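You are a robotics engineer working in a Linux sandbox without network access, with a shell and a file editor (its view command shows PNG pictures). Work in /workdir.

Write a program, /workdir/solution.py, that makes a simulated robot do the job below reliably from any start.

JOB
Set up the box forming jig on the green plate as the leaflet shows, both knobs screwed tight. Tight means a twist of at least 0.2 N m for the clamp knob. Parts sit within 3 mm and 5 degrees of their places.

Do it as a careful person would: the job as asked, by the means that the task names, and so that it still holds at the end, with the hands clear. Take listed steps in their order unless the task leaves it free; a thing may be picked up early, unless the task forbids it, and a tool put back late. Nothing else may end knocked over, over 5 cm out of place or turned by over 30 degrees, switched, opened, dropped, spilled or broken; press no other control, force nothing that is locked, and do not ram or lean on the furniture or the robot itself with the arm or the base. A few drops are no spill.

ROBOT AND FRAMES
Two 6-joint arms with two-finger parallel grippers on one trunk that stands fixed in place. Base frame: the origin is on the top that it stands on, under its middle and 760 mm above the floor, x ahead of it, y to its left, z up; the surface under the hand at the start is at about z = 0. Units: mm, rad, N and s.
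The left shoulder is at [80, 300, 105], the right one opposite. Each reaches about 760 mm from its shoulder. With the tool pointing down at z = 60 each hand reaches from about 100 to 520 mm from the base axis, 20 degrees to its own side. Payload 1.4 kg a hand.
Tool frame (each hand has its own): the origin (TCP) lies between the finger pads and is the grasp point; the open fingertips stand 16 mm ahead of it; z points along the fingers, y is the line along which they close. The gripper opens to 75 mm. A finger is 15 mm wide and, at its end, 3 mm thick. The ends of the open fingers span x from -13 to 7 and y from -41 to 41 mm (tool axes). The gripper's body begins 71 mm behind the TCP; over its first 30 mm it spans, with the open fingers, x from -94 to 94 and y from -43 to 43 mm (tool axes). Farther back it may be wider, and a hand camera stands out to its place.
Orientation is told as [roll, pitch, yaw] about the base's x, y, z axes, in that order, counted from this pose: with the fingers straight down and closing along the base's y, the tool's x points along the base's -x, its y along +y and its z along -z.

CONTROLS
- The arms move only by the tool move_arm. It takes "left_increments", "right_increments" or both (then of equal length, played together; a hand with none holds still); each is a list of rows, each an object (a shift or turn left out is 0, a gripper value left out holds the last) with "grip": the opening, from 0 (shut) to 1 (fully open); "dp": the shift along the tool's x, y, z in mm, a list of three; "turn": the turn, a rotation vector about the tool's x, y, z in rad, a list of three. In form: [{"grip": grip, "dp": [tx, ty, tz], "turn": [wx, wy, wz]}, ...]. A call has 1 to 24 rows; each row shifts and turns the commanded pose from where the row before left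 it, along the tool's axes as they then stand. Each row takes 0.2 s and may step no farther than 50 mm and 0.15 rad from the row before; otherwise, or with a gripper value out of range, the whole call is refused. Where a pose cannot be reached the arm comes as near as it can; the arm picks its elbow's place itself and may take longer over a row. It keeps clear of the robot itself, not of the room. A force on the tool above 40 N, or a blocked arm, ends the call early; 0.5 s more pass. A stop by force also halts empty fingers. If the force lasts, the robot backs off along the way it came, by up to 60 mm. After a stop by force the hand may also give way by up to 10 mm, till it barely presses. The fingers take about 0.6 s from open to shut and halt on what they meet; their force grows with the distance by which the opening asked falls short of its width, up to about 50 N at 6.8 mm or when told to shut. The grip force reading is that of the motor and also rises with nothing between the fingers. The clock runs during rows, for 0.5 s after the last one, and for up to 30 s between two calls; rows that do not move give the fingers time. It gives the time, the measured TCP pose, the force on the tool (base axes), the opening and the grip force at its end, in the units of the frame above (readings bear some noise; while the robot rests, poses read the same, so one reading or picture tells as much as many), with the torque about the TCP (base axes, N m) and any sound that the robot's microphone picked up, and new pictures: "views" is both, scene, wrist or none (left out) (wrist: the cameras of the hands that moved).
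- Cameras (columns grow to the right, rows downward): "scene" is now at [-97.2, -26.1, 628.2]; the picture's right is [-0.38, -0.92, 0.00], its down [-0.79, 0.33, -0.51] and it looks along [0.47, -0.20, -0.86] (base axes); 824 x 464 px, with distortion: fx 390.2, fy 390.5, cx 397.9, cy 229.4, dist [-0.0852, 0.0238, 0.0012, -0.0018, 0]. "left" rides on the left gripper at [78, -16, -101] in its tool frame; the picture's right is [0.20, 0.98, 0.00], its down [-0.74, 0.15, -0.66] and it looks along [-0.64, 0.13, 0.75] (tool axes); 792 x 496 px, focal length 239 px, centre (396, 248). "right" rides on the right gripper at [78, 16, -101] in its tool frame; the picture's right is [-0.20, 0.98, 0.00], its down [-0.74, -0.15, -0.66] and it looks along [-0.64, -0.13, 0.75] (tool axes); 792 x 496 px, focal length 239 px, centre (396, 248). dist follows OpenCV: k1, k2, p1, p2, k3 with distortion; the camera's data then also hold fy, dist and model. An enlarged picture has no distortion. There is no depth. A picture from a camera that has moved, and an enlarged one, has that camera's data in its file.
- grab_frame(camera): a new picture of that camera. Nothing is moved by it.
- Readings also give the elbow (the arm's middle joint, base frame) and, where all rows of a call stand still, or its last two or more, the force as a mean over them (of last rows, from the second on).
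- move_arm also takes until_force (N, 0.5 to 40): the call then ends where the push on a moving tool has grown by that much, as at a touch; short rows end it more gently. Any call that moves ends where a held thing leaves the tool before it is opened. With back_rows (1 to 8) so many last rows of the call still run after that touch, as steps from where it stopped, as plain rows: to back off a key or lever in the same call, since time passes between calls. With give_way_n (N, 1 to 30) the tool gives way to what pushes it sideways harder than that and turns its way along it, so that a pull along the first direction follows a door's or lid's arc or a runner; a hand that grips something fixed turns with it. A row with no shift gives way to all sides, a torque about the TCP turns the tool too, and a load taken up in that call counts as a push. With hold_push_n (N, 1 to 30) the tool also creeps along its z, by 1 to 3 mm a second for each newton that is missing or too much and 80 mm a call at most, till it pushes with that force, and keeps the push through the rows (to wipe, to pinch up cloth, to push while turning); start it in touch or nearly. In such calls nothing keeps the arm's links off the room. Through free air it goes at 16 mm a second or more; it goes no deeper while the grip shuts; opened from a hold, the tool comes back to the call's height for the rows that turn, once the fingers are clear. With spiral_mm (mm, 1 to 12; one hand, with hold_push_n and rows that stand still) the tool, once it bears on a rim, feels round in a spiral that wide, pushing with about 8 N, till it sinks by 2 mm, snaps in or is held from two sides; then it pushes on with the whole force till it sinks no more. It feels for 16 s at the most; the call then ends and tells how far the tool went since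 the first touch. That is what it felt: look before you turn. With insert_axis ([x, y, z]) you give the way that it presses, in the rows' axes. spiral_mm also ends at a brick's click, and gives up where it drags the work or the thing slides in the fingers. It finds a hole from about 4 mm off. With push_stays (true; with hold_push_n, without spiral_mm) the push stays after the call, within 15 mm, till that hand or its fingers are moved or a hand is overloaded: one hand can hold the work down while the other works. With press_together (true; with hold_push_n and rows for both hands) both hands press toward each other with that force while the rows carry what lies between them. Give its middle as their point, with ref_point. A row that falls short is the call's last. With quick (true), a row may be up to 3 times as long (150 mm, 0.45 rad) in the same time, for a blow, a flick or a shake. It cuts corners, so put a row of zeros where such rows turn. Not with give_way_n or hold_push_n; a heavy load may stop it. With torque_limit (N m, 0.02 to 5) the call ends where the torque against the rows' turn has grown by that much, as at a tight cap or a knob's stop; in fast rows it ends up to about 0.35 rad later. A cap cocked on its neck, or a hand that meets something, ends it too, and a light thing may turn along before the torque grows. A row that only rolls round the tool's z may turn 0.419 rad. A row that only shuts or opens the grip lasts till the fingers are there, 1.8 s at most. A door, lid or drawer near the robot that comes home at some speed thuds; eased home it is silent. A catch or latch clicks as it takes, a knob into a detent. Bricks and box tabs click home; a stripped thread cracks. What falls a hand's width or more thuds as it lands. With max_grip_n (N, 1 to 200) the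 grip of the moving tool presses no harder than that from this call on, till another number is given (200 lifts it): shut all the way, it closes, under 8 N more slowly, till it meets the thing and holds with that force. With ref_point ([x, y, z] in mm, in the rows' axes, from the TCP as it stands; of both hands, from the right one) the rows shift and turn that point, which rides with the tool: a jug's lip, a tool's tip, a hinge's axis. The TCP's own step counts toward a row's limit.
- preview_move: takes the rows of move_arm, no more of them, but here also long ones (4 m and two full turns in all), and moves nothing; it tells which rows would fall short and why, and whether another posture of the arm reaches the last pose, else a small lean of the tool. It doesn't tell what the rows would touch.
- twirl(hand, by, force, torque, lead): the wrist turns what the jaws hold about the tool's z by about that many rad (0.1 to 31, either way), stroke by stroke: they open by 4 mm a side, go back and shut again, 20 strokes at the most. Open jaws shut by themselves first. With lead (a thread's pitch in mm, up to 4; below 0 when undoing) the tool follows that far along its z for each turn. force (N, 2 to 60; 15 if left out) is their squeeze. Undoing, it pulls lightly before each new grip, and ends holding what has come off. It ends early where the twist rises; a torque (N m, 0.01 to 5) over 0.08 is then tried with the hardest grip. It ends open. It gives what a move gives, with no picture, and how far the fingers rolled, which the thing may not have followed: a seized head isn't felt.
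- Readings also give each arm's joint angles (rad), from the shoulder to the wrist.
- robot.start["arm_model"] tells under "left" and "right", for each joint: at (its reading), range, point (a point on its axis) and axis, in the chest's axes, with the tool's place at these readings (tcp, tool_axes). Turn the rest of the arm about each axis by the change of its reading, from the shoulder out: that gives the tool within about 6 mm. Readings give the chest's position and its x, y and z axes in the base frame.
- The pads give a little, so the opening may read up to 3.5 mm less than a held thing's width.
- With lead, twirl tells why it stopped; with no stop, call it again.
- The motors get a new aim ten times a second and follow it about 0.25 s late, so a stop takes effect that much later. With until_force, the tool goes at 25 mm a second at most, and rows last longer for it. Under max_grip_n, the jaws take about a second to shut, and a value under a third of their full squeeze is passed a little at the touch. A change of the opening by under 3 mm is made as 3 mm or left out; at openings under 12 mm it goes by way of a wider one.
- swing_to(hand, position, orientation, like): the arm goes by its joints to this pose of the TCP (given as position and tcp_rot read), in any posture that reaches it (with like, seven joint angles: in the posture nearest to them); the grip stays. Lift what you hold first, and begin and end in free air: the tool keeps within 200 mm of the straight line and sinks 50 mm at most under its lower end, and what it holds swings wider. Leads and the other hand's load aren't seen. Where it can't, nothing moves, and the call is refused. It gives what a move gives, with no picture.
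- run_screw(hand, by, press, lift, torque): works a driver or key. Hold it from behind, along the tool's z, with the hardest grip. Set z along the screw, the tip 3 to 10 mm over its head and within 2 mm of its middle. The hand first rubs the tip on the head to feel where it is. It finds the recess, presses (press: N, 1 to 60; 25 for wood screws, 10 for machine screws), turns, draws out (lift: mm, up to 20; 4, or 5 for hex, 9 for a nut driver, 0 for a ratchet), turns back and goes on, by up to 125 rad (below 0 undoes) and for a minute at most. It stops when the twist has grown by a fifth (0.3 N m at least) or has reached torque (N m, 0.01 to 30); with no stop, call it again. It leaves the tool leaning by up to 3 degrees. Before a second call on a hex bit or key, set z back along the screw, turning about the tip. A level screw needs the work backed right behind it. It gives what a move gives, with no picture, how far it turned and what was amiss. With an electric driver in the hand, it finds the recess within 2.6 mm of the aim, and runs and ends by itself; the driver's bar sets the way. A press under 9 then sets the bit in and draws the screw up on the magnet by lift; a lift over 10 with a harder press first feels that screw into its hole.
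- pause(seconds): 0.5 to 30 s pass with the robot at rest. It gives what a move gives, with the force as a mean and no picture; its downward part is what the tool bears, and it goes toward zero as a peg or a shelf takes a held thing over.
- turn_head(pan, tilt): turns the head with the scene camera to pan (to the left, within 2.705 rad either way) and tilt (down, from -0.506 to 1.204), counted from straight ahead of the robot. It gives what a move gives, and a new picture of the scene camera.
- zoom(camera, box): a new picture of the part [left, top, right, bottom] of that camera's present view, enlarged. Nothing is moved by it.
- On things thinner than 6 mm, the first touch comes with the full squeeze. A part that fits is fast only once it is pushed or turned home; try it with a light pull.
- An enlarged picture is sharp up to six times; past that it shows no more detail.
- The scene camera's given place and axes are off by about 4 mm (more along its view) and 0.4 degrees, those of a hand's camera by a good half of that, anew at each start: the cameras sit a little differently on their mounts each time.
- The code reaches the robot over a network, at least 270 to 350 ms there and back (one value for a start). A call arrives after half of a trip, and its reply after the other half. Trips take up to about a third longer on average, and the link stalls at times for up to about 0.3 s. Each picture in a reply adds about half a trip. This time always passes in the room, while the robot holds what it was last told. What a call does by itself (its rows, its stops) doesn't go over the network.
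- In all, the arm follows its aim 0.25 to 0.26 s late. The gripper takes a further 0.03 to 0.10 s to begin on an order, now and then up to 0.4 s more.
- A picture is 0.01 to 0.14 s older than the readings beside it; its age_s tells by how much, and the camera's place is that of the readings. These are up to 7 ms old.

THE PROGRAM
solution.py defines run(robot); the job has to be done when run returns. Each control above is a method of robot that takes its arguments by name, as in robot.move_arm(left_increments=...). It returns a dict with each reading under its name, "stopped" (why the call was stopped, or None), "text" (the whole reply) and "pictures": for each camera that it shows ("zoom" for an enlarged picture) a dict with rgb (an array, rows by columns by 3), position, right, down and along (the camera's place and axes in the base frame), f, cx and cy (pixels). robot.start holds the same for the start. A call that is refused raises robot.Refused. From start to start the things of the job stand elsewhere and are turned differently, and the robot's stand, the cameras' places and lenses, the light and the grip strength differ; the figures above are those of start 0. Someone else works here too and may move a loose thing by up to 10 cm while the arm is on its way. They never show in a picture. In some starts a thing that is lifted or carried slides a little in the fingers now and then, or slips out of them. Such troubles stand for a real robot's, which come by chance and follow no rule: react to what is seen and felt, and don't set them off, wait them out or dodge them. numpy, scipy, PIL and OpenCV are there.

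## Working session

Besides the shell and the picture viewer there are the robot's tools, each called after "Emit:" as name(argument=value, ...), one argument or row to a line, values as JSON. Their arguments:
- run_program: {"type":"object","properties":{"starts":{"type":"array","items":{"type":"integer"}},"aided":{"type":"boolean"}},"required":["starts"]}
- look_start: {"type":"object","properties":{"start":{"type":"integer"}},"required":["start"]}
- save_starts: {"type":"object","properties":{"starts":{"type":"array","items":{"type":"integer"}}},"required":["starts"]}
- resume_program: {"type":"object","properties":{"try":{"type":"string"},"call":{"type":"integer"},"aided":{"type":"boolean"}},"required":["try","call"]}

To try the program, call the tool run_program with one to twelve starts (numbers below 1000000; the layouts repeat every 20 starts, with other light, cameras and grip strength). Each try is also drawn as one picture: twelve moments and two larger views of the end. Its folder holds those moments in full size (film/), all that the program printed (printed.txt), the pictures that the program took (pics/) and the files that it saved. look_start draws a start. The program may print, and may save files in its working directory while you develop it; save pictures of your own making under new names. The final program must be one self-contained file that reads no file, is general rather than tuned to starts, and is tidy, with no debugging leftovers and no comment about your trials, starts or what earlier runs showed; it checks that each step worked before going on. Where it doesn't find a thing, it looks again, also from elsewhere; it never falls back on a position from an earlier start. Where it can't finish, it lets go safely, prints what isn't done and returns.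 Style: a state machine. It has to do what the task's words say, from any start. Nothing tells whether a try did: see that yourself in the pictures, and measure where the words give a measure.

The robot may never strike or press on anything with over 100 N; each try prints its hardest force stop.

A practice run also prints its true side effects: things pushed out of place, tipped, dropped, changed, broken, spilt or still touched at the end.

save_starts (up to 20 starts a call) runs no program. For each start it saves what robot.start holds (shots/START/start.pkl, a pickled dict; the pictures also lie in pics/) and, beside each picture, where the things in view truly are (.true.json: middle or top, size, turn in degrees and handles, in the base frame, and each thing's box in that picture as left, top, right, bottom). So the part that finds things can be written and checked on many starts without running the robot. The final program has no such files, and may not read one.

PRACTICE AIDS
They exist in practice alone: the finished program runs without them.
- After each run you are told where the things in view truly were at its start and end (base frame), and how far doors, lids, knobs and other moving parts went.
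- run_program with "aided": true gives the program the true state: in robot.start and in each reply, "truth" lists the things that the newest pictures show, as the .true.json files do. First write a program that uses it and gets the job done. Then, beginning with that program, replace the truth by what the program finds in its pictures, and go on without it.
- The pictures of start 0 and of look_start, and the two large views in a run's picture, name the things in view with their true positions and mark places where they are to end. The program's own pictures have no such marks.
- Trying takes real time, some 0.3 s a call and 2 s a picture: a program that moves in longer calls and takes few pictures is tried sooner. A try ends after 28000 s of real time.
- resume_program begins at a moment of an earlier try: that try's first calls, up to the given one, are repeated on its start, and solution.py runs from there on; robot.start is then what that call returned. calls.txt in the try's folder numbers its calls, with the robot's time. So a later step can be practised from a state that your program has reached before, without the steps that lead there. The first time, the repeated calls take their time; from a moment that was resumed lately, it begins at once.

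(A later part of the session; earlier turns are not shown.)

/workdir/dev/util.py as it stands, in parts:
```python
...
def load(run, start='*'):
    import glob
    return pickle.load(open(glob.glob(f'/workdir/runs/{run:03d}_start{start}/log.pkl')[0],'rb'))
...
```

```bash
cd /workdir; cat src/c_fit.py src/d_arm.py
```

```text
# ---------------------------------------------------------------- pictures and model fitting

class Picture:
    """A picture without distortion. Pixel coordinates count from the middle of the first pixel."""

    def __init__(self, data):
        self.rgb = np.ascontiguousarray(data['rgb'])
        self.f, self.centre = data['f'], np.array([data['cx'], data['cy']]) - 0.5
        self.size = np.array(self.rgb.shape[1::-1])
        if data.get('dist') is not None:
            lens = np.array([[self.f, 0, self.centre[0]], [0, data.get('fy', self.f), self.centre[1]], [0, 0, 1]])
            plain = lens.copy()
            plain[1, 1] = self.f
            self.rgb = cv2.undistort(self.rgb, lens, np.asarray(data['dist'], float), None, plain)
        left, _, right = np.linalg.svd(np.array([data['right'], data['down'], data['along']], float).T)
        self.told = pose(left @ right, data['position'])
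        self.smooth = cv2.GaussianBlur(self.rgb.astype(np.float32), (0, 0), 0.7)
        self.distances = {}

    def project(self, local):
        return self.centre + self.f * local[..., :2] / np.maximum(local[..., 2:], 1.0)

    def rays(self, pixels):
        plane = (np.asarray(pixels, float) - self.centre) / self.f
        return np.concatenate([plane, np.ones(plane.shape[:-1] + (1,))], -1)

    def contains(self, pixels, margin=0):
        return np.all((pixels >= margin) & (pixels <= self.size - 1 - margin), -1)

    def sample(self, pixels, image=None):
        image = self.smooth if image is None else image
        rows = pixels.reshape(len(pixels), -1, 2).astype(np.float32)
        values = cv2.remap(image, rows, None, cv2.INTER_LINEAR, borderMode=cv2.BORDER_REPLICATE)
        return values.reshape(pixels.shape[:-1] + image.shape[2:])

    def edge_distances(self, shrink):
        """Distance to the nearest edge of each of eight directions, in the picture shrunk by this factor."""
        if shrink not in self.distances:
            image = self.smooth
            if shrink > 1:
                image = cv2.GaussianBlur(image, (0, 0), 0.6 * shrink)[::shrink, ::shrink]
            level = cv2.GaussianBlur(image.mean(2), (0, 0), 3)[..., None] + 25
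            gx, gy = (cv2.Sobel(image, cv2.CV_32F, 1 - i, i) / level for i in (0, 1))
            xx, xy, yy = ((a * b).sum(2) for a, b in ((gx, gx), (gx, gy), (gy, gy)))
            angle = 0.5 * np.arctan2(2 * xy, xx - yy)
            power = np.sqrt(xx + yy) * 1000
            steps = [np.clip(power * trig(angle), -3e4, 3e4).astype(np.int16) for trig in (np.cos, np.sin)]
            edges = cv2.Canny(steps[0], steps[1], 260, 480, L2gradient=True) > 0
            self.distances[shrink] = np.stack([
                cv2.distanceTransform((~edges | (np.abs(wrap(angle - i * math.pi / 8, math.pi)) > 0.33))
                                      .astype(np.uint8), cv2.DIST_L2, 3) for i in range(8)])
        return self.distances[shrink]


class Body:
    """A shape, or a camera, at a pose; doubt is the covariance of that pose, None where it is taken as known."""

    def __init__(self, shape, frame, doubt=None):
        self.shape, self.pose, self.doubt = shape, frame, doubt


def hidden(eye, points, bodies):
    """Which of the points lie behind one of the bodies, seen from the eye."""
    result = np.zeros(len(points), bool)
    ends = points + unit(eye - points) * 1.2
    for body in bodies:
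        back = inverse(body.pose)
        start = carry(back, eye)
        ways = carry(back, ends) - start
        for planes, middle, radius in body.shape.solids:
            share = np.clip(ways @ (middle - start) / (ways * ways).sum(1), 0, 1)
            near = np.flatnonzero(np.linalg.norm(start + ways * share[:, None] - middle, axis=1) < radius)
            if len(near):
                rate = ways[near] @ planes[:, :3].T
                rate[np.abs(rate) < 1e-9] = 1e-9
                cut = -(planes[:, :3] @ start + planes[:, 3]) / rate
                enter = np.where(rate < 0, cut, 0).max(1)
                leave = np.where(rate > 0, cut, 1).min(1)
                result[near] |= enter < leave
    return result


class Sight:
    """The lines of one body that one picture should show, and the edges found near them."""

    def __init__(self, picture, camera, body, blockers):
        self.picture, self.camera, self.body = picture, camera, body
        eye = camera.pose[:3, 3]
        lines = body.shape.lines_from(carry(inverse(body.pose), eye))
        world = carry(body.pose, lines[:, :3])
        local = carry(inverse(camera.pose), world)
        lines = lines[(local[:, 2] > 25) & picture.contains(picture.project(local), 4)]
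        self.lines = lines[~hidden(eye, carry(body.pose, lines[:, :3]), blockers)]
        self.weight = self.lines[:, 7]
        self.found = self.strength = self.pixels = self.normal = self.scale = None

    def locate(self):
        """Pixels of the lines, and their rates of change with the twists of the body and of the camera."""
        world = carry(self.body.pose, self.lines[:, :3])
        axes = self.camera.pose[:3, :3]
        local = (world - self.camera.pose[:3, 3]) @ axes
        depth = np.maximum(local[:, 2], 1.0)
        rate = (axes.T[None, :2] - local[:, :2, None] / depth[:, None, None] * axes[:, 2]) \
            * (self.picture.f / depth)[:, None, None]
        rates = {}
        for mover, sign in ((self.body, 1), (self.camera, -1)):
            lever = (world - mover.pose[:3, 3])[:, None]
            rates[mover] = sign * np.concatenate([rate, np.cross(lever, rate)], 2)
        return self.picture.project(local), rates

    def aim(self):
        self.pixels, rates = self.locate()
        rate = rates[self.body][:, :, :3]
        along = unit(np.einsum('nij,nj->ni', rate, self.lines[:, 3:6] @ self.body.pose[:3, :3].T))
        self.normal = np.stack([-along[:, 1], along[:, 0]], 1)
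        self.scale = np.linalg.norm(np.einsum('ni,nij->nj', self.normal, rate), axis=1)
        return along, rate

    def measure(self, reach):
        """Finds the four strongest edges, or bright stripes, within reach pixels across each line."""
        along, rate = self.aim()
        stripe = self.lines[:, 6] > 0
        across = np.cross(self.lines[:, 3:6], UP) @ self.body.pose[:3, :3].T
        width = np.abs(np.einsum('ni,nij,nj->n', self.normal, rate, across)) * self.lines[:, 6]
        step = np.where(stripe, np.maximum(width / 2.5, 0.7), np.maximum(1.0, reach / 16))
        count = int(min(reach, 16)) + 4
        offsets = np.arange(-count, count + 1)[None] * step[:, None]
        grid = self.pixels[:, None, None] + offsets[:, :, None, None] * self.normal[:, None, None] \
            + np.array([-1.5, 0, 1.5])[None, None, :, None] * along[:, None, None]
        patch = self.picture.sample(grid)
        profile = patch.mean(2)
        level = profile.mean(2)
        level = (level[:, :-6] + level[:, 6:]) / 2 + 25
        change = np.linalg.norm(profile[:, 4:-2] - profile[:, 2:-4], axis=2) / level
        sideways = np.linalg.norm(patch[:, 3:-3, 2] - patch[:, 3:-3, 0], axis=2) / level * 0.67
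        white = profile.min(2)
        ridge = (white[:, 2:-4] + white[:, 3:-3] + white[:, 4:-2]) / 3
        response = np.where(stripe[:, None], (ridge - (white[:, :-6] + white[:, 6:]) / 2) / level, change)
        clean = np.where(stripe[:, None], (ridge - np.maximum(white[:, :-6], white[:, 6:])) / level - 0.04,
                         change - 0.8 * sideways)
        before, middle, after = response[:, :-2], response[:, 1:-1], response[:, 2:]
        power = np.where((middle >= before) & (middle > after), np.maximum(clean[:, 1:-1] - 0.025, 0), 0)
        fine = 0.5 * (before - after) / np.minimum(before - 2 * middle + after, -1e-6)
        place = offsets[:, 4:-4] + np.clip(fine, -0.5, 0.5) * step[:, None]
        best = np.argsort(-power, axis=1)[:, :4]
        power = np.take_along_axis(power, best, 1)
        self.found = np.take_along_axis(place, best, 1)
        self.strength = power / (power + 0.08)

    def match(self, pixels, tolerance):
        """For each line: how far its edge lies across it, how sure that edge is, and the noise, in pixels."""
        noise = np.hypot(0.5, 0.22 * self.scale)
        gap = self.found - ((pixels - self.pixels) * self.normal).sum(1)[:, None]
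        votes = self.strength * np.exp(-0.5 * gap ** 2 / (tolerance ** 2 + noise ** 2)[:, None])
        total = votes.sum(1) + 1e-9
        return (votes * gap).sum(1) / total, total / (total + 0.15), noise


class Fit:
    """Moves the doubtful ones among bodies and cameras until the models lie on the edges in the pictures."""

    def __init__(self, views, bodies, blockers=(), riders=()):
        self.views, self.bodies, self.blockers, self.riders = views, list(bodies), list(blockers), riders
        cameras = list(dict.fromkeys(camera for _, camera in views))
        self.free = [body for body in cameras + self.bodies if body.doubt is not None]
        self.origin = [body.pose for body in self.free]
        self.prior = np.zeros((6 * len(self.free),) * 2)
        for i, body in enumerate(self.free):
            self.prior[6 * i:6 * i + 6, 6 * i:6 * i + 6] = np.linalg.inv(body.doubt)
        self.information, self.sights, self.score = self.prior, [], 0.0

    def sight_all(self):
        self.sights = []
        for picture, camera in self.views:
            riding = [Body(rider.shape, camera.pose @ rider.pose) for rider in self.riders]
            for body in self.bodies:
                sight = Sight(picture, camera, body, self.bodies + self.blockers + riding)
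                if len(sight.lines):
                    self.sights.append(sight)

    def jacobian(self, sight):
        pixels, rates = sight.locate()
        blank = np.zeros((len(pixels), 2, 6))
        return pixels, np.concatenate([rates.get(body, blank) for body in self.free], 2)

    def place(self, twists):
        for body, origin, twist in zip(self.free, self.origin, twists.reshape(-1, 6)):
            body.pose = nudged(origin, twist)

    def twists(self):
        return np.concatenate([difference(body.pose, origin) for body, origin in zip(self.free, self.origin)])

    def search(self, keep):
        """Rough search through the whole doubt; gives the best few twists that differ clearly."""
        random = np.random.default_rng(0)
        root = np.linalg.cholesky(np.linalg.inv(self.prior))
        share = max(1, sum(len(sight.lines) for sight in self.sights) // 260)
        terms = []
        for sight in self.sights:
            sight.aim()
            pixels, rates = self.jacobian(sight)
            heading = np.arctan2(sight.normal[:, 1], sight.normal[:, 0])
            bins = np.round(heading / (math.pi / 8)).astype(int) % 8
            terms.append((sight.picture, pixels[::share], rates[::share] @ root, bins[::share], sight.weight[::share]))
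        rates = np.concatenate([term[2] for term in terms])
        metric = np.einsum('nij,nik->jk', rates, rates) / len(rates)
        sizes, modes = np.linalg.eigh(metric)
        sizes = np.sqrt(np.maximum(sizes, 1e-9))
        shrink = int(np.clip(sizes[-1] // 14, 1, 4))

        def merit(samples, blur):
            total = np.zeros(len(samples))
            for picture, pixels, rate, bins, weight in terms:
                maps = picture.edge_distances(shrink)
                moved = (pixels[None] + (samples @ modes.T @ rate.reshape(-1, len(sizes)).T)
                         .reshape(len(samples), -1, 2)) / shrink + 0.5
                column = np.clip(moved[..., 0].astype(int), 0, maps.shape[2] - 1)
                row = np.clip(moved[..., 1].astype(int), 0, maps.shape[1] - 1)
                total += (1 / (1 + (maps[bins[None], row, column] * (shrink / blur)) ** 2)) @ weight
            return total / sum(term[4].sum() for term in terms) - 0.004 * (samples ** 2).sum(1)

        def leaders(samples, merits, count, apart):
            chosen = []
            for i in np.argsort(-merits)[:400]:
                if all(length((samples[i] - samples[j]) * sizes) > apart for j in chosen):
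                    chosen.append(i)
                    if len(chosen) == count:
                        break
            return samples[chosen]

        blur = max(2.0, sizes[-1] / 5)
        samples = random.standard_normal((3000, len(sizes))) * np.where(sizes > blur, 1.3, 0.5)
        best = leaders(samples, merit(samples, blur), 12, 2 * blur)
        for _ in range(5):
            jitter = np.minimum(0.6, 0.8 * blur / sizes)
            samples = best[:, None] + random.standard_normal((len(best), 90, len(sizes))) * jitter
            samples[:, 0] = best
            blur = max(1.5 * shrink, blur * 0.7)
            merits = merit(samples.reshape(-1, len(sizes)), blur).reshape(len(best), -1)
            best = samples[np.arange(len(best)), merits.argmax(1)]
        return leaders(best, merits.max(1), keep, 3 * blur) @ modes.T @ root.T, 2.0 * shrink

    def refine(self, tolerance):
        for stage in (tolerance, tolerance / 2, tolerance / 5):
            self.sight_all()
            for sight in self.sights:
                sight.measure(3 * stage + 4)
            for narrowing in (1.0, 0.8, 0.6, 0.4):
                self.information, pull = self.prior.copy(), -self.prior @ self.twists()
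                self.score = 0.0
                for sight in self.sights:
                    pixels, rates = self.jacobian(sight)
                    gap, sure, noise = sight.match(pixels, stage * narrowing)
                    rows = np.einsum('ni,nij->nj', sight.normal, rates)
                    weight = sight.weight * sure / (noise ** 2 + 0.3 * (stage * narrowing) ** 2) / 4
                    self.information += rows.T @ (rows * weight[:, None])
                    pull += rows.T @ (weight * gap)
                    self.score += (sight.weight * (sure - 0.25)).sum()
                self.place(self.twists() + np.linalg.solve(self.information, pull))
        twists = self.twists()
        self.score -= twists @ self.prior @ twists

    def solve(self, tries=3, tolerance=3.0):
        """With tries, searches first and refines that many candidates; without, refines from where things are."""
        self.sight_all()
        starts = [self.twists()]
        if tries and self.sights:
            starts, tolerance = self.search(tries)
        results = []
        for start in starts:
            self.place(start)
            self.refine(tolerance)
            results.append((self.score, self.twists(), self.information, self.sights))
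        self.score, twists, self.information, self.sights = max(results, key=lambda result: result[0])
        self.place(twists)
        return self

    def support(self, body=None):
        """The share of a body's visible lines that lie on an edge, and the count of those lines."""
        found = total = 0.0
        for sight in self.sights:
            if body in (None, sight.body):
                found += (sight.weight * sight.match(sight.locate()[0], 0.5)[1]).sum()
                total += sight.weight.sum()
        return found / max(total, 1e-9), total

    def covariance(self, body):
        i = 6 * self.free.index(body)
        return np.linalg.inv(self.information)[i:i + 6, i:i + 6]


# ---------------------------------------------------------------- arms

class Chain:
    """Kinematics of one arm, from the model that the robot gives at the start."""
    JOINTS = [0, 1, 3, 4, 5, 6]

    def __init__(self, start, hand):
        model = start['arm_model'][hand]
        chest = pose(np.array(start['chest axes']).T, start['chest position'])
        self.rest = np.array(model['at'])[self.JOINTS]
        self.low, self.high = np.array(model['range'])[self.JOINTS].T
        self.points = carry(chest, np.array(model['point'])[self.JOINTS])
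        self.axes = unit(np.array(model['axis'])[self.JOINTS] @ chest[:3, :3].T)
        left, _, right = np.linalg.svd(np.array(model['tool_axes']).T)
        self.tool = chest @ pose(left @ right, model['tcp'])
        self.foot = self.points[0, :2]
        reach = self.points[5, :2] - self.foot
        self.bearing = math.atan2(reach[1], reach[0])
        self.wrist = carry(inverse(self.tool), self.points[5])

    def forward(self, joints):
        """The tool's pose, its rate of twist with each joint, and a point on each joint's axis."""
        frame, points, axes = np.eye(4), np.zeros((6, 3)), np.zeros((6, 3))
        for i in range(6):
            points[i], axes[i] = carry(frame, self.points[i]), frame[:3, :3] @ self.axes[i]
            turn = rotation(self.axes[i] * (joints[i] - self.rest[i]))
            frame = frame @ pose(turn, self.points[i] - turn @ self.points[i])
        frame = frame @ self.tool
        return frame, np.concatenate([np.cross(axes, frame[:3, 3] - points), axes], 1).T, points

    def solve(self, frame, guess=None):
        """Joint angles for a pose, elbow up; None if it is too far away. Joint limits are left to slack()."""
        if guess is None:
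            guess = self.rest.copy()
            reach = carry(frame, self.wrist)[:2] - self.foot
            swing = wrap(math.atan2(reach[1], reach[0]) - self.bearing)
            guess[0] += swing * self.axes[0, 2]
            guess[5] += (yaw_of(frame) - yaw_of(self.tool) - swing) * np.sign(self.axes[5, 2])
            guess[5] = wrap(guess[5])
        joints = np.array(guess, float)
        for _ in range(25):
            reached, rates, _ = self.forward(joints)
            gap = difference(frame, reached)
            if length(gap[:3]) < 0.05 and length(gap[3:]) < 5e-4:
                return joints
            step = np.linalg.lstsq(rates, gap, rcond=None)[0]
            joints += step * min(1.0, 0.5 / np.abs(step).max())
            if joints[2] < self.low[2] - 0.3:
                break
        return None

    def slack(self, joints):
        """How far the joints are from their nearest limit."""
        return -1.0 if joints is None else float(np.minimum(joints - self.low, self.high - joints).min())


def rows_between(start, end, step, turn, least=1):
    """Rows for move_arm along the straight way between two poses."""
    spin = rotation_vector(start[:3, :3].T @ end[:3, :3])
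    shift = end[:3, 3] - start[:3, 3]
    count = max(least, math.ceil(length(shift) / step), math.ceil(length(spin) / turn))
    return [{'dp': ((start[:3, :3] @ rotation(spin * i / count)).T @ shift / count).tolist(),
             'turn': (spin / count).tolist()} for i in range(count)]


def read_pose(reply, hand):
    return pose(Rotation.from_euler('xyz', reply[hand + '_tcp_rot']).as_matrix() @ DOWN, reply[hand + '_position'])
```

```bash
cd /workdir; cat dev/logw.py dev/explib.py dev/util.py dev/geo.py; cat dev/t5.py
```

```text
import pickle, time
class Log:
    def __init__(s, robot):
        s.r = robot; s.log = [('start', {}, robot.start)]; s.start = robot.start; s.last = robot.start; s.Refused = robot.Refused
    def __getattr__(s, name):
        def f(**k):
            r = getattr(s.r, name)(**k)
            s.log.append((name, k, r))
            if 'left_position' in r or 'right_position' in r: s.last = {**s.last, **r}
            return r
        return f
    def save(s): pickle.dump(s.log, open('log.pkl', 'wb'))
def run(robot):
    R = Log(robot)
    try: go(X(R))
    finally: R.save()
class X:
    def __init__(s, R):
        s.R = R; s.cmd = {h: read_pose(R.start, h) for h in HANDS}; s.ch = {h: Chain(R.start, h) for h in HANDS}
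    def ok(s, h, T): return s.ch[h].slack(s.ch[h].solve(T)) > 0.03
    def mv(s, h, T, step=40, turn=0.14, quiet=False, **k):
        if not s.ok(h, T): print('unreachable', h, T[:3, 3]); return None
        rows = rows_between(s.cmd[h], T, step, turn)
        while rows:
            last = len(rows) <= 24
            r = s.R.move_arm(**{h + '_increments': rows[:24]}, **(k if last else {})); rows = rows[24:]
        s.cmd[h] = T
        d = difference(read_pose(r, h), T)
        if not quiet or r['stopped']: print(len(s.R.log) - 1, h, r['t'], 'cmd', T[:3, 3].round(1), 'err', d[:3].round(1), (d[3:] / DEG).round(2), r[h + '_ft_force'], r['stopped'], [k for k in r if 'reach' in k])
        return r
    def zoom_at(s, cam, p, X, zf):
        d = np.array(X) - p['position']
        u = p['cx'] + p['f'] * (d @ p['right']) / (d @ p['along']); v = p['cy'] + p['f'] * (d @ p['down']) / (d @ p['along'])
        H, W = p['rgb'].shape[:2]
        w, h = W / zf / 2, H / zf / 2
        u = np.clip(u, w, W - w); v = np.clip(v, h, H - h)
        return s.R.zoom(camera=cam, box=[float(u - w), float(v - h), float(u + w), float(v + h)])
import sys; sys.path.insert(0,'/workdir/dev')
from base import *
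from mont import mont
class Cam:
    def __init__(s,p):
        s.img=p['rgb']; s.f=p['f']; s.cx=p['cx']; s.cy=p['cy']; s.fy=p.get('fy',s.f)
        R=np.array([p['right'],p['down'],p['along']],float).T
        U,_,Vt=np.linalg.svd(R); s.T=pose(U@Vt,p['position'])
    def proj(s,X,T=None):
        T=s.T if T is None else T
        c=(np.asarray(X,float)-T[:3,3])@T[:3,:3]
        return np.stack([s.cx+s.f*c[...,0]/c[...,2], s.cy+s.fy*c[...,1]/c[...,2]],-1)
    def back(s,uv,z,T=None):
        T=s.T if T is None else T
        uv=np.asarray(uv,float)
        d=np.stack([(uv[...,0]-s.cx)/s.f,(uv[...,1]-s.cy)/s.fy,np.ones(uv.shape[:-1])],-1)@T[:3,:3].T
        return T[:3,3]+d*((z-T[2,3])/d[...,2])[...,None]
def load(run, start='*'):
    import glob
    return pickle.load(open(glob.glob(f'/workdir/runs/{run:03d}_start{start}/log.pkl')[0],'rb'))
import os
def src(*names):
    g={}
    code=''.join(open(f'/workdir/src/{n}').read() for n in sorted(os.listdir('/workdir/src')) if n.endswith('.py') and (not names or n[0] in names))
    open('/tmp/_src.py','w').write(code)
    exec(compile(code,'/tmp/_src.py','exec'),g)
    return {k:v for k,v in g.items() if not k.startswith('__')}
def draw(fit, up=1, only=None):
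    ims=[]
    for pic,cam in fit.views:
        im=cv2.resize(pic.rgb[...,::-1],None,fx=up,fy=up,interpolation=cv2.INTER_CUBIC).copy()
        for s in fit.sights:
            if s.picture is pic:
                px=s.locate()[0]
                sure=s.match(px,0.5)[1] if s.found is not None else np.zeros(len(px))
                for p,u in zip(px,sure):
                    cv2.circle(im,tuple((((p+0.5)*up-0.5)*16).round().astype(int)),14,(0,255,0) if u>0.5 else (0,0,255),-1,cv2.LINE_AA,4)
        ims.append(im)
    return ims
from util import *
globals().update(src('a','b','c','d'))
from scipy.spatial import cKDTree
def groups(L):
    """pictures of the same camera at rest"""
    out=[];last=L[0][2];cur={}
    for i,(n,k,r) in enumerate(L):
        if n not in('zoom','grab_frame'): cur={}
        if 'left_position' in r: last=r
        for name,d in r.get('pictures',{}).items():
            c=k['camera'] if name=='zoom' else name
            if c not in cur: cur[c]=dict(i=i,cam=c,pics=[],read=last); out.append(cur[c])
            cur[c]['pics'].append(d)
    return out
def geofit(build, par, names, fits, rounds=4, prior=2.0):
    """fits: list of Fit whose bodies' shapes are dict entries of build(par)"""
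    for it in range(rounds):
        S=build(par); D=[]
        for n in names:
            D.append(build({**par,n:par[n]+0.01}))
        H=np.eye(len(names))/prior**2; g=np.zeros(len(names)); ss=[]
        for f in fits:
            for b in f.bodies: b.shape=S[b.kind]
            f.solve(0,2.0 if it==0 else 1.2)
            m=6*len(f.free); A=np.zeros((m+len(names),)*2); A[:m,:m]=f.prior; v=np.zeros(m+len(names)); v[:m]=-f.prior@f.twists()
            for s in f.sights:
                px,rates=f.jacobian(s); gap,sure,noise=s.match(px,0.6 if it else 2.0)
                J=np.einsum('ni,nij->nj',s.normal,rates); rt=s.locate()[1][s.body][:,:,:3]
                eye=carry(inverse(s.body.pose),s.camera.pose[:3,3]); G=[]
                for d in D:
                    Q=d[s.body.kind].lines_from(eye)[:,:3]; dist,idx=cKDTree(Q).query(s.lines[:,:3])
                    dp=np.where(dist[:,None]<0.04,(Q[idx]-s.lines[:,:3])/0.01,0)@s.body.pose[:3,:3].T
                    G.append(np.einsum('ni,nij,nj->n',s.normal,rt,dp))
                J=np.column_stack([J]+G); w=s.weight*sure/noise**2/4
                A+=J.T@(J*w[:,None]); v+=J.T@(w*gap)
            K=A[m:,:m]@np.linalg.inv(A[:m,:m]); H+=A[m:,m:]-K@A[:m,m:]; g+=v[m:]-K@v[:m]; ss.append(f.support()[0])
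        d=np.linalg.solve(H,g); sd=np.sqrt(np.diag(np.linalg.inv(H)))
        for n,x in zip(names,d): par[n]+=x
    print(' '.join(f'{n}={par[n]:.2f}±{e:.2f}' for n,e in zip(names,sd)),'support',np.mean(ss).round(3))
    return par
def B(S,kind,T,doubt=None):
    b=Body(S[kind],T,doubt); b.kind=kind; return b
from geo import *
def build(p):
    S={}
    s=S['plate']=Shape(); T=8
    s.box((-137,137),(-90,90),(0,T-0.5)); s.prism(rectangle(136.8,89.7),0,T-0.7,(0.5,0,0),pitch=6)
    r=[(x,y,T) for x,y in rectangle(88.7,53.7)]
    for a,b in zip(r,r[1:]+r[:1]): s.line(a,b,(UP,UP),1.5,stripe=1.5)
    s=S['block']=Shape(); a,i,h=p['ba'],p['bi'],p['bh']
    s.box((-21.7,21.7),(2.3,21.7),(0,29.7)); s.box((2.3,21.7),(-21.7,21.7),(0,29.7))
    s.prism([(a,-a),(a,a),(-a,a),(-a,i),(i,i),(i,-a)],0,h,(1,0.7,0.5),pitch=2.5)
    s.ring(p['bu'],p['bv'],30,p['br']); s.ring(p['bv'],p['bu'],30,p['br'])
    s=S['fence']=Shape(); s.box((-57.7,57.7),(-14.7,14.7),(0,23.7)); s.prism(rectangle(p['fl'],p['fw']),0,p['fh'],(1,.5,.3),pitch=3.1)
    for x in(-40,0,40): s.ring(x,p['fo'],24,p['fr'])
    s=S['former']=Shape(); s.box((-88,88),(-53,53),(0,23)); s.prism(rectangle(p['ol'],p['ow']),0,p['oh'],(1,.5,.5),pitch=4.1)
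    s.box((-34,34),(-9,9),(20,48)); s.prism(rectangle(p['hl'],p['hw']),p['oh'],p['hh'],(0.6,.3,.6),pitch=4.1)
    s=S['knob']=Shape(); s.post(0,0,12,(9,20))
    t=np.arange(48)*math.pi/24
    for z,r0,r1,fc in((p['kz'],p['kr'],p['ka'],1),(p['kb'],p['kr'],p['ka'],-1)):
        r=r0+r1*np.cos(8*t); out=np.stack([np.cos(t),np.sin(t),0*t],1); tan=unit(np.cross(UP,out)*r[:,None]-out*(8*r1*np.sin(8*t))[:,None])
        s.add(out*r[:,None]+UP*z,tan,(UP*fc,np.cross(tan,UP)),1.0 if fc>0 else 0.7)
    s.lathe(0,0,[(0,p['kh']),(8,p['kh'])]); s.ring(0,0,0,p['kh'],-1,wall=True)
    s=S['stick']=Shape(); s.post(0,0,7,(0,80)); s.post(0,0,9.3,(80,95)); s.post(0,0,11,(0,15))
    pr=[(z,p['s%d'%k]) for k,z in enumerate((25,70,74,77,80,85,90,94,97,99.5,101))]+[(p['st'],0.1)]
    s.lathe(0,0,pr)
    s.ring(0,0,p['ch'],p['co'],wall=True); s.ring(0,0,p['ch'],p['ci']); s.ring(0,0,0,p['co'],-1,wall=True)
    return S
par=dict(ba=22,bi=2,bh=30,bu=-13,bv=12,br=4,fl=58,fw=15,fh=24,fo=0,fr=4,ol=89,ow=54,oh=24,hl=35,hw=10,hh=49,kz=20.5,kb=9,kr=13.2,ka=0.8,kh=7,
  s0=7.5,s1=7.5,s2=7.5,s3=8,s4=10,s5=10.3,s6=10.5,s7=9.7,s8=8,s9=6,s10=3.5,st=102,ch=18,co=12,ci=8.5)
S=build(par); fits=[]
KIND={'jig plate':'plate','corner block':'block','side fence':'fence','former block':'former','clamp knob':'knob','creasing stick':'stick'}
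for run,st,sel in((4,1,(78,82,85,89,91,94,144,147,150,153)),(3,12,(3,14,15,71,73,75))):
  L=load(run,st); tr=[t for t in L[0][2]['truth'] if t['name'] in KIND]
  if st==12: tr.append(dict(name='clamp knob',centre=[213,-393],yaw=-90))
  for g in groups(L):
    if g['i'] not in sel: continue
    pics=[Picture(d) for d in g['pics'] if d.get('dist') is None]
    cam=Body(None,pics[0].told,spread(8,8,2.5,2.5) if g['cam']!='scene' else spread(5,8,.4,.4))
    bs=[B(S,KIND[t['name']],flat(*t['centre'][:2],0 if 'plate' in t['name'] else 8.5 if 'former' in t['name'] else 8,t['yaw']*DEG)) for t in tr]
    Fit([(pics[0],cam)],bs).solve(6)
    for b in bs:
        if b.kind!='plate': b.doubt=spread(0.4,0.1,0.1,0.5) if b.kind!='former' else spread(.5,.7,1,.5)
        if b.kind=='knob': b.doubt=spread(0.4,0.1,0.1,15)
    f=Fit([(p,cam) for p in pics],bs); f.solve(0)
    print(g['i'],np.round(f.support(),2),end='; ')
    if f.support()[0]>0.3: fits.append(f)
print()
for k in range(3): geofit(build,par,list(par),fits,3,1.0)
pickle.dump(par,open('par5.pkl','wb'))
mont([draw(fits[0])[2],draw(fits[2])[1],draw(fits[4])[1],draw(fits[6])[1],draw(fits[9])[1],draw(fits[10])[7]],2,'/workdir/out/a.png')
```

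```bash
cd /workdir; cat dev/t3.py dev/t7.py dev/exp2.py dev/mont.py; python -c "
import pickle; print({k:round(v,2) for k,v in pickle.load(open('dev/par5.pkl','rb')).items()})
s=pickle.load(open('shots/0/start.pkl','rb')); print(s.keys()); print(s['arm_model']['left'])"; cat shots/0/pics/000_scene.true.json | head -c 2500
```

```text
from geo import *
def build(p):
    s=Shape(); T=p['T']
    s.box((-137,137),(-90,90),(0,T-0.5)); s.prism(rectangle(p['ex'],p['ey']),0,T-p['ez'],(0.5,0,0),pitch=6)
    r=[(x,y,T) for x,y in rectangle(p['rx'],p['ry'])]
    for a,b in zip(r,r[1:]+r[:1]): s.line(a,b,(UP,UP),1.5,stripe=1.5)
    s.post(p['sx'],0,12,(T,T+p['sh']-0.3)); s.ring(p['sx'],0,T+p['sh'],p['so'],wall=True); s.ring(p['sx'],0,T+p['sh'],p['si'])
    for a in(-1,1):
        for b in(-1,1):
            for x,y in((p['ax'],p['ay']),(p['bx'],p['by']),(p['fx'],p['fy'])):
                s.ring(a*x,b*y,T+p['ph'],p['pt']); s.lathe(a*x,b*y,[(T+2,p['pr']),(T+10,p['pr'])],0.5)
        s.ring(0,a*p['uy'],T+p['uh'],p['ut']); s.lathe(0,a*p['uy'],[(T+2,p['ur']),(T+22,p['ur'])],0.5)
    return {'plate':s}
par=dict(T=8,ex=137,ey=90,ez=0.3,rx=89.7,ry=54.4,sx=122.5,sh=28,so=12.5,si=9,ax=75.3,ay=65.2,bx=100.5,by=40.2,fx=40,fy=71,ph=14,pt=2,pr=3,uy=71,uh=31,ut=2,ur=3)
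S=build(par); fits=[]
for run,st,y in((4,1,-55),(3,12,-155)):
  for g in groups(load(run,st)):
    if g['i']==0 or (run==4 and (g['i']>50 and not 100<g['i']<128)) or (run==3 and (g['i']>62 or g['cam']=='left')): continue
    pics=[Picture(d) for d in g['pics'] if d.get('dist') is None]
    cam=Body(None,pics[0].told,spread(8,8,2.5,2.5) if g['cam']!='scene' else spread(5,8,.4,.4)); b=B(S,'plate',flat(290,y,0,-90*DEG))
    Fit([(pics[0],cam)],[b]).solve()
    f=Fit([(p,cam) for p in pics],[b]); f.solve(0)
    if f.support()[0]>0.4 and f.support()[1]>200: fits.append(f)
print(len(fits))
for k in range(2): geofit(build,par,[n for n in par if n not in('T','fx')],fits,3)
mont([i for f in fits if len(f.views)>1 for i in draw(f)[1:2]][:4],2,'/workdir/out/a.png')
for k in range(2): geofit(build,par,['sx','sh','so','si'],fits,3)
from geo import *
L=load(4,1)
MR=pose(np.array([[-0.2031,-0.7383,-0.6432],[0.9791,-0.1531,-0.1335],[0,-0.6569,0.754]]),[78.2,16.2,-100.8])
ML=pose(np.array([[0.2027,-0.7385,-0.643],[0.9792,0.1528,0.1332],[0,-0.6567,0.7542]]),[78.2,-16.2,-99.9])
p=Picture(L[54][2]['pictures']['zoom'])
def ray(M,uv): return M[:3,3],unit(M[:3,:3]@p.rays(uv))
def onplane(M,uv,y):
    o,d=ray(M,uv); return (o+d*(y-o[1])/d[1]).round(1)
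def tri(obs):
    A=np.zeros((3,3));b=np.zeros(3)
    for M,uv,w,sg in obs:
        o,d=ray(M,uv); o=o*[1,sg,1]-[0,w/2,0]; d=d*[1,sg,1]
        Q=np.eye(3)-np.outer(d,d);A+=Q;b+=Q@o
    return np.linalg.solve(A,b).round(1)
print('pad L',[onplane(MR,u,-37.5).tolist() for u in((222,121),(238,148),(256,400),(120,360),(178,410))])
print('pad l',[onplane(ML,u,37.5).tolist() for u in((487,119),(472,150),(456,386),(580,348))])
print('tip',tri([(MR,(222,121),75,-1),(MR,(498,73),75,1),(MR,(312,106),23.1,-1),(MR,(400,90),23.1,1)]), tri([(ML,(487,119),75,1),(ML,(219,72),75,-1),(ML,(400,103),23.1,1),(ML,(316,88),23.1,-1)]))
print('corner',tri([(MR,(238,148),75,-1),(MR,(499,103),75,1),(MR,(322,135),23.1,-1)]))
print('padtop',tri([(MR,(120,360),75,-1),(MR,(620,306),75,1),(MR,(263,345),23.1,-1)]))
print('knee',tri([(MR,(180,182),75,-1),(MR,(562,133),75,1),(MR,(281,162),23.1,-1),(MR,(438,148),23.1,1)]))
print('out1',tri([(MR,(38,340),75,-1),(MR,(770,295),75,1),(MR,(183,303),23.1,-1),(MR,(592,312),23.1,1)]))
print('vertex',tri([(MR,(655,355),75,1),(MR,(463,369),23.1,1)]),tri([(ML,(68,338),75,-1),(ML,(254,354),23.1,-1)]))
print('out2',tri([(MR,(800,343),75,1),(MR,(606,358),23.1,1)]))
print('rack',tri([(MR,(335,403),75,-1),(MR,(505,386),23.1,-1)]), tri([(ML,(726,447),75,1),(ML,(582,440),23.1,1)]))
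def go(x):
    R = x.R
    pl = [t for t in R.start['truth'] if t['name'] == 'jig plate'][0]
    P = flat(pl['centre'][0], pl['centre'][1], 0, pl['yaw'] * DEG)
    geo = pl['centre'][1] == -55
    rng = np.random.default_rng(1)
    for h, sg in (('right', 1), ('left', -1)):
        home = x.cmd[h].copy()
        x.mv(h, hand_down(home[0, 3] - 30, home[1, 3], 140))
        x.mv(h, hand_down(300, -sg * 200, 140, 0))
        n = 0
        while n < 14:
            T = hand_down(P[0, 3] + rng.uniform(-80, 70), P[1, 3] + rng.uniform(-90, 110), rng.uniform(68, 120), sg * 0.6 + rng.uniform(-1.8, 1.8))
            if not x.ok(h, T) or x.ch[h].slack(x.ch[h].solve(T)) < 0.1: continue
            if abs(wrap(yaw_of(T) - yaw_of(x.cmd[h]))) > 2.2 or abs(x.ch[h].solve(T)[5] - x.ch[h].solve(x.cmd[h])[5]) > 2.5: continue
            n += 1
            x.mv(h, T); R.grab_frame(camera=h)
        x.mv(h, hand_down(260, P[1, 3] + (0 if h == 'right' else 40), 100, sg * 0.3))
        if geo:
            if h == 'right':
                for T, pts in ((hand_down(270, -110, 62, 0), [[219, -95, 20], [219, -55, 30], [250, -155, 20]]), (hand_down(290, -90, 62, -1.3), [[290, -177, 30]]), (hand_down(290, -115, 62, 1.57), [[290, -177, 30]]), (hand_down(340, -70, 62, 0.3), [[361, -55, 30], [361, -15, 20]])):
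                    x.mv(h, hand_down(270, -100, 80, 0.2)); x.mv(h, T); p = R.grab_frame(camera=h)['pictures'][h]
                    for q in pts: x.zoom_at(h, p, q, 4)
            x.mv(h, hand_down(290, -55, 70, sg * 0.4))
            for g in (1.0, 0.6, 0.3, 0.0):
                R.move_arm(**{h + '_increments': [{'grip': g}]}); R.grab_frame(camera=h); R.zoom(camera=h, box=[220, 170, 610, 414])
            R.move_arm(**{h + '_increments': [{'grip': 1.0}]})
            if h == 'right':
                for yaw in (0, 1.57):
                    x.mv(h, hand_down(290, -55, 70, yaw)); p = R.grab_frame(camera='scene')['pictures']['scene']; x.zoom_at('scene', p, [290, -55, 160], 2.5)
                    p = R.grab_frame(camera='left')['pictures']['left']; x.zoom_at('left', p, [290, -55, 160], 2.0)
                x.mv(h, hand_down(290, -55, 130, 0.4))
                x.mv(h, hand_down(290, -230, 140, 0))
                for T, pts in ((hand_down(290, -250, 135, 0), [[213, -241, 20], [213, -347, 70]]), (hand_down(213, -200, 90, 1.2), [[213, -241, 20]]), (hand_down(213, -200, 70, 0), [[213, -241, 20], [213, -347, 70]]), (hand_down(290, -230, 135, 0), []), (hand_down(380, -350, 135, 0), [[362, -360, 40]]), (hand_down(360, -350, 90, 0.5), [[362, -360, 40]])):
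                    x.mv(h, T); p = R.grab_frame(camera=h)['pictures'][h]
                    for q in pts: x.zoom_at(h, p, q, 2.5)
            else:
                for T, pts in ((hand_down(300, 149, 70, 0), [[286, 149, 30]]), (hand_down(286, 149, 70, -1.57), [[286, 149, 30]]), (hand_down(344, 185, 70, -1.57), [[344, 185, 30]]), (hand_down(370, 185, 80, 0), [[344, 185, 30]])):
                    x.mv(h, T); p = R.grab_frame(camera=h)['pictures'][h]
                    for q in pts: x.zoom_at(h, p, q, 3)
        c = x.cmd[h]
        x.mv(h, hand_down(c[0, 3], c[1, 3], 135, 0))
        x.mv(h, hand_down(360, -sg * 330, 135, 0))
import sys, cv2, numpy as np
def mont(files, cols, out, w=None):
    ims=[cv2.imread(f) if isinstance(f,str) else f for f in files]
    if w: ims=[cv2.resize(i,(w,int(i.shape[0]*w/i.shape[1])),interpolation=cv2.INTER_AREA) for i in ims]
    H=max(i.shape[0] for i in ims); W=max(i.shape[1] for i in ims)
    rows=(len(ims)+cols-1)//cols
    M=np.zeros((rows*H,cols*W,3),np.uint8)
    for k,i in enumerate(ims):
        r,c=divmod(k,cols); M[r*H:r*H+i.shape[0],c*W:c*W+i.shape[1]]=i
    cv2.imwrite(out,M)
if __name__=='__main__':
    mont(sys.argv[4:],int(sys.argv[2]),sys.argv[1],int(sys.argv[3]) or None)
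{'ba': np.float64(21.76), 'bi': np.float64(4.2), 'bh': np.float64(29.96), 'bu': np.float64(-11.9), 'bv': np.float64(13.1), 'br': np.float64(3.76), 'fl': np.float64(57.89), 'fw': np.float64(14.82), 'fh': np.float64(23.78), 'fo': np.float64(-0.18), 'fr': np.float64(3.73), 'ol': np.float64(88.71), 'ow': np.float64(53.61), 'oh': np.float64(18.97), 'hl': np.float64(37.4), 'hw': np.float64(9.7), 'hh': np.float64(49.35), 'kz': np.float64(20.19), 'kb': np.float64(7.53), 'kr': np.float64(12.92), 'ka': np.float64(0.6), 'kh': np.float64(8.66), 's0': np.float64(7.74), 's1': np.float64(7.74), 's2': np.float64(9.08), 's3': np.float64(10.09), 's4': np.float64(10.2), 's5': np.float64(10.25), 's6': np.float64(10.2), 's7': np.float64(10.31), 's8': np.float64(9.99), 's9': np.float64(7.89), 's10': np.float64(5.93), 'st': np.float64(103.52), 'ch': np.float64(19.93), 'co': np.float64(12.02), 'ci': np.float64(8.87)}
dict_keys(['stopped', 'text', 't', 'left_position', 'left_tcp_rot', 'left_ft_force', 'left_wrist_torque', 'left_grip_width', 'left_grasp_force', 'left_joint angles', 'left_elbow', 'right_position', 'right_tcp_rot', 'right_ft_force', 'right_wrist_torque', 'right_grip_width', 'right_grasp_force', 'right_joint angles', 'right_elbow', 'chest position', 'chest axes', 'head pan, tilt', 'pictures', 'arm_model'])
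{'at': [0.00698, 0.45064, 0.0, 1.30324, 1.40569, 1.56783, 0.00524], 'range': [[-2.58309, 3.01942], [-1.53589, 2.05949], [0.0, 0.0], [0.03491, 3.05433], [-1.53589, 1.53589], [0.03491, 3.10669], [-2.05949, 2.05949]], 'point': [[60.0, 300.0, -40.9], [80.0, 299.8, 0.0], [80.0, 299.8, 0.0], [195.0, 299.0, 237.7], [446.8, 297.3, 252.1], [485.0, 297.0, 177.4], [444.8, 297.2, 142.8]], 'axis': [[0.0, 0.0, -1.0], [0.007, 1.0, 0.0], [0.0, 0.0, 0.0], [0.007, 1.0, 0.0], [0.007, 1.0, 0.0], [0.9998, -0.007, -0.018], [0.018, 0.0028, 0.9998]], 'slides': [False, False, False, False, False, False, False], 'tcp': [398.5, 296.9, 12.6], 'tool_axes': [[-0.9998, 0.0019, 0.018], [0.0018, 1.0, -0.0029], [-0.018, -0.0028, -0.9998]]}
{"time_s": 0.0, "things": [{"name": "jig plate", "centre": [242.0, -34.0, 19.0], "size": [274.0, 180.0, 38.0], "yaw": 162.0, "tilt": 0, "foot_top_z": [0.0, 39.0], "box": [271, 187, 382, 332]}, {"name": "corner block", "centre": [220.0, 221.0, 23.0], "size": [44.0, 44.0, 30.0], "yaw": -90.0, "tilt": 0, "foot_top_z": [8.0, 38.0], "box": [162, 292, 200, 326]}, {"name": "corner block", "centre": [220.0, 149.0, 23.0], "size": [44.0, 44.0, 30.0], "yaw": -90.0, "tilt": 0, "foot_top_z": [8.0, 38.0], "box": [206, 277, 243, 309]}, {"name": "corner block", "centre": [286.0, 221.0, 23.0], "size": [44.0, 44.0, 30.0], "yaw": 0.0, "tilt": 0, "foot_top_z": [8.0, 38.0], "box": [159, 258, 193, 295]}, {"name": "corner block", "centre": [286.0, 149.0, 23.0], "size": [44.0, 44.0, 30.0], "yaw": -90.0, "tilt": 0, "foot_top_z": [8.0, 38.0], "box": [200, 244, 236, 276]}, {"name": "side fence", "centre": [344.0, 185.0, 20.0], "size": [116.0, 30.0, 24.0], "yaw": -90.0, "tilt": 0, "foot_top_z": [8.0, 32.0], "box": [158, 222, 229, 264]}, {"name": "side fence", "centre": [397.0, 185.0, 20.0], "size":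 [116.0, 30.0, 24.0], "yaw": -90.0, "tilt": 0, "foot_top_z": [8.0, 32.0], "box": [155, 200, 225, 239]}, {"name": "former block", "centre": [379.0, -310.0, 34.0], "size": [178.0, 108.0, 50.0], "yaw": 83.0, "tilt": 0, "foot_top_z": [8.0, 59.0], "box": [388, 120, 486, 181]}, {"name": "creasing stick", "centre": [213.0, -347.0, 59.0], "size": [21.0, 21.0, 102.0], "yaw": -90.0, "tilt": 0, "foot_top_z": [8.0, 110.0], "box": [487, 172, 499, 206]}, {"name": "clamp knob", "centre": [213.0, -241.0, 19.0], "size": [28.0, 28.0, 21.0], "yaw": -90.0, "tilt": 0, "foot_top_z": [8.0, 29.0], "box": [432, 214, 449, 230]}, {"name": "clamp knob", "centre": [261.0, -307.0, 19.0], "size": [28.0, 28.0, 21.0], "yaw": 19.0, "tilt": 0, "foot_top_z": [8.0, 29.0], "box": [454, 183, 469, 199]}, {"name": "front wall", "centre": [392.0, 358.0, 20.0], "handles": [[380.0, 344.0, 24.0]], "moves": "turns", "axis": [-0.77, 0.64, 0.0], "pivot": [408.0, 376.0, 15.0], "now": 13.0, "shut_open": [90.0, 0.0], "box": [54, 211, 137, 303]}, {"name": "far front hook tab", "centre": [405.0, 350.0, 12.0], "handles": [[413.0, 336.0, 12.0]], "moves": "turns", "axis": [-0.77, -0.64, -0.02], "pivot": [391.0, 362.0, 12.0], "now": -0.0, "shut_open": [90.0, 0.0], "box": [102, 244, 116, 262]}, {"name": "far front hook tab", "centre": [476.0, 292.0, 26.0], "handles": [[487.0, 281.0, 32.0]], "moves": "turns", "axis": [-0.63, -0.75, 0.21], "pivot": 
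```

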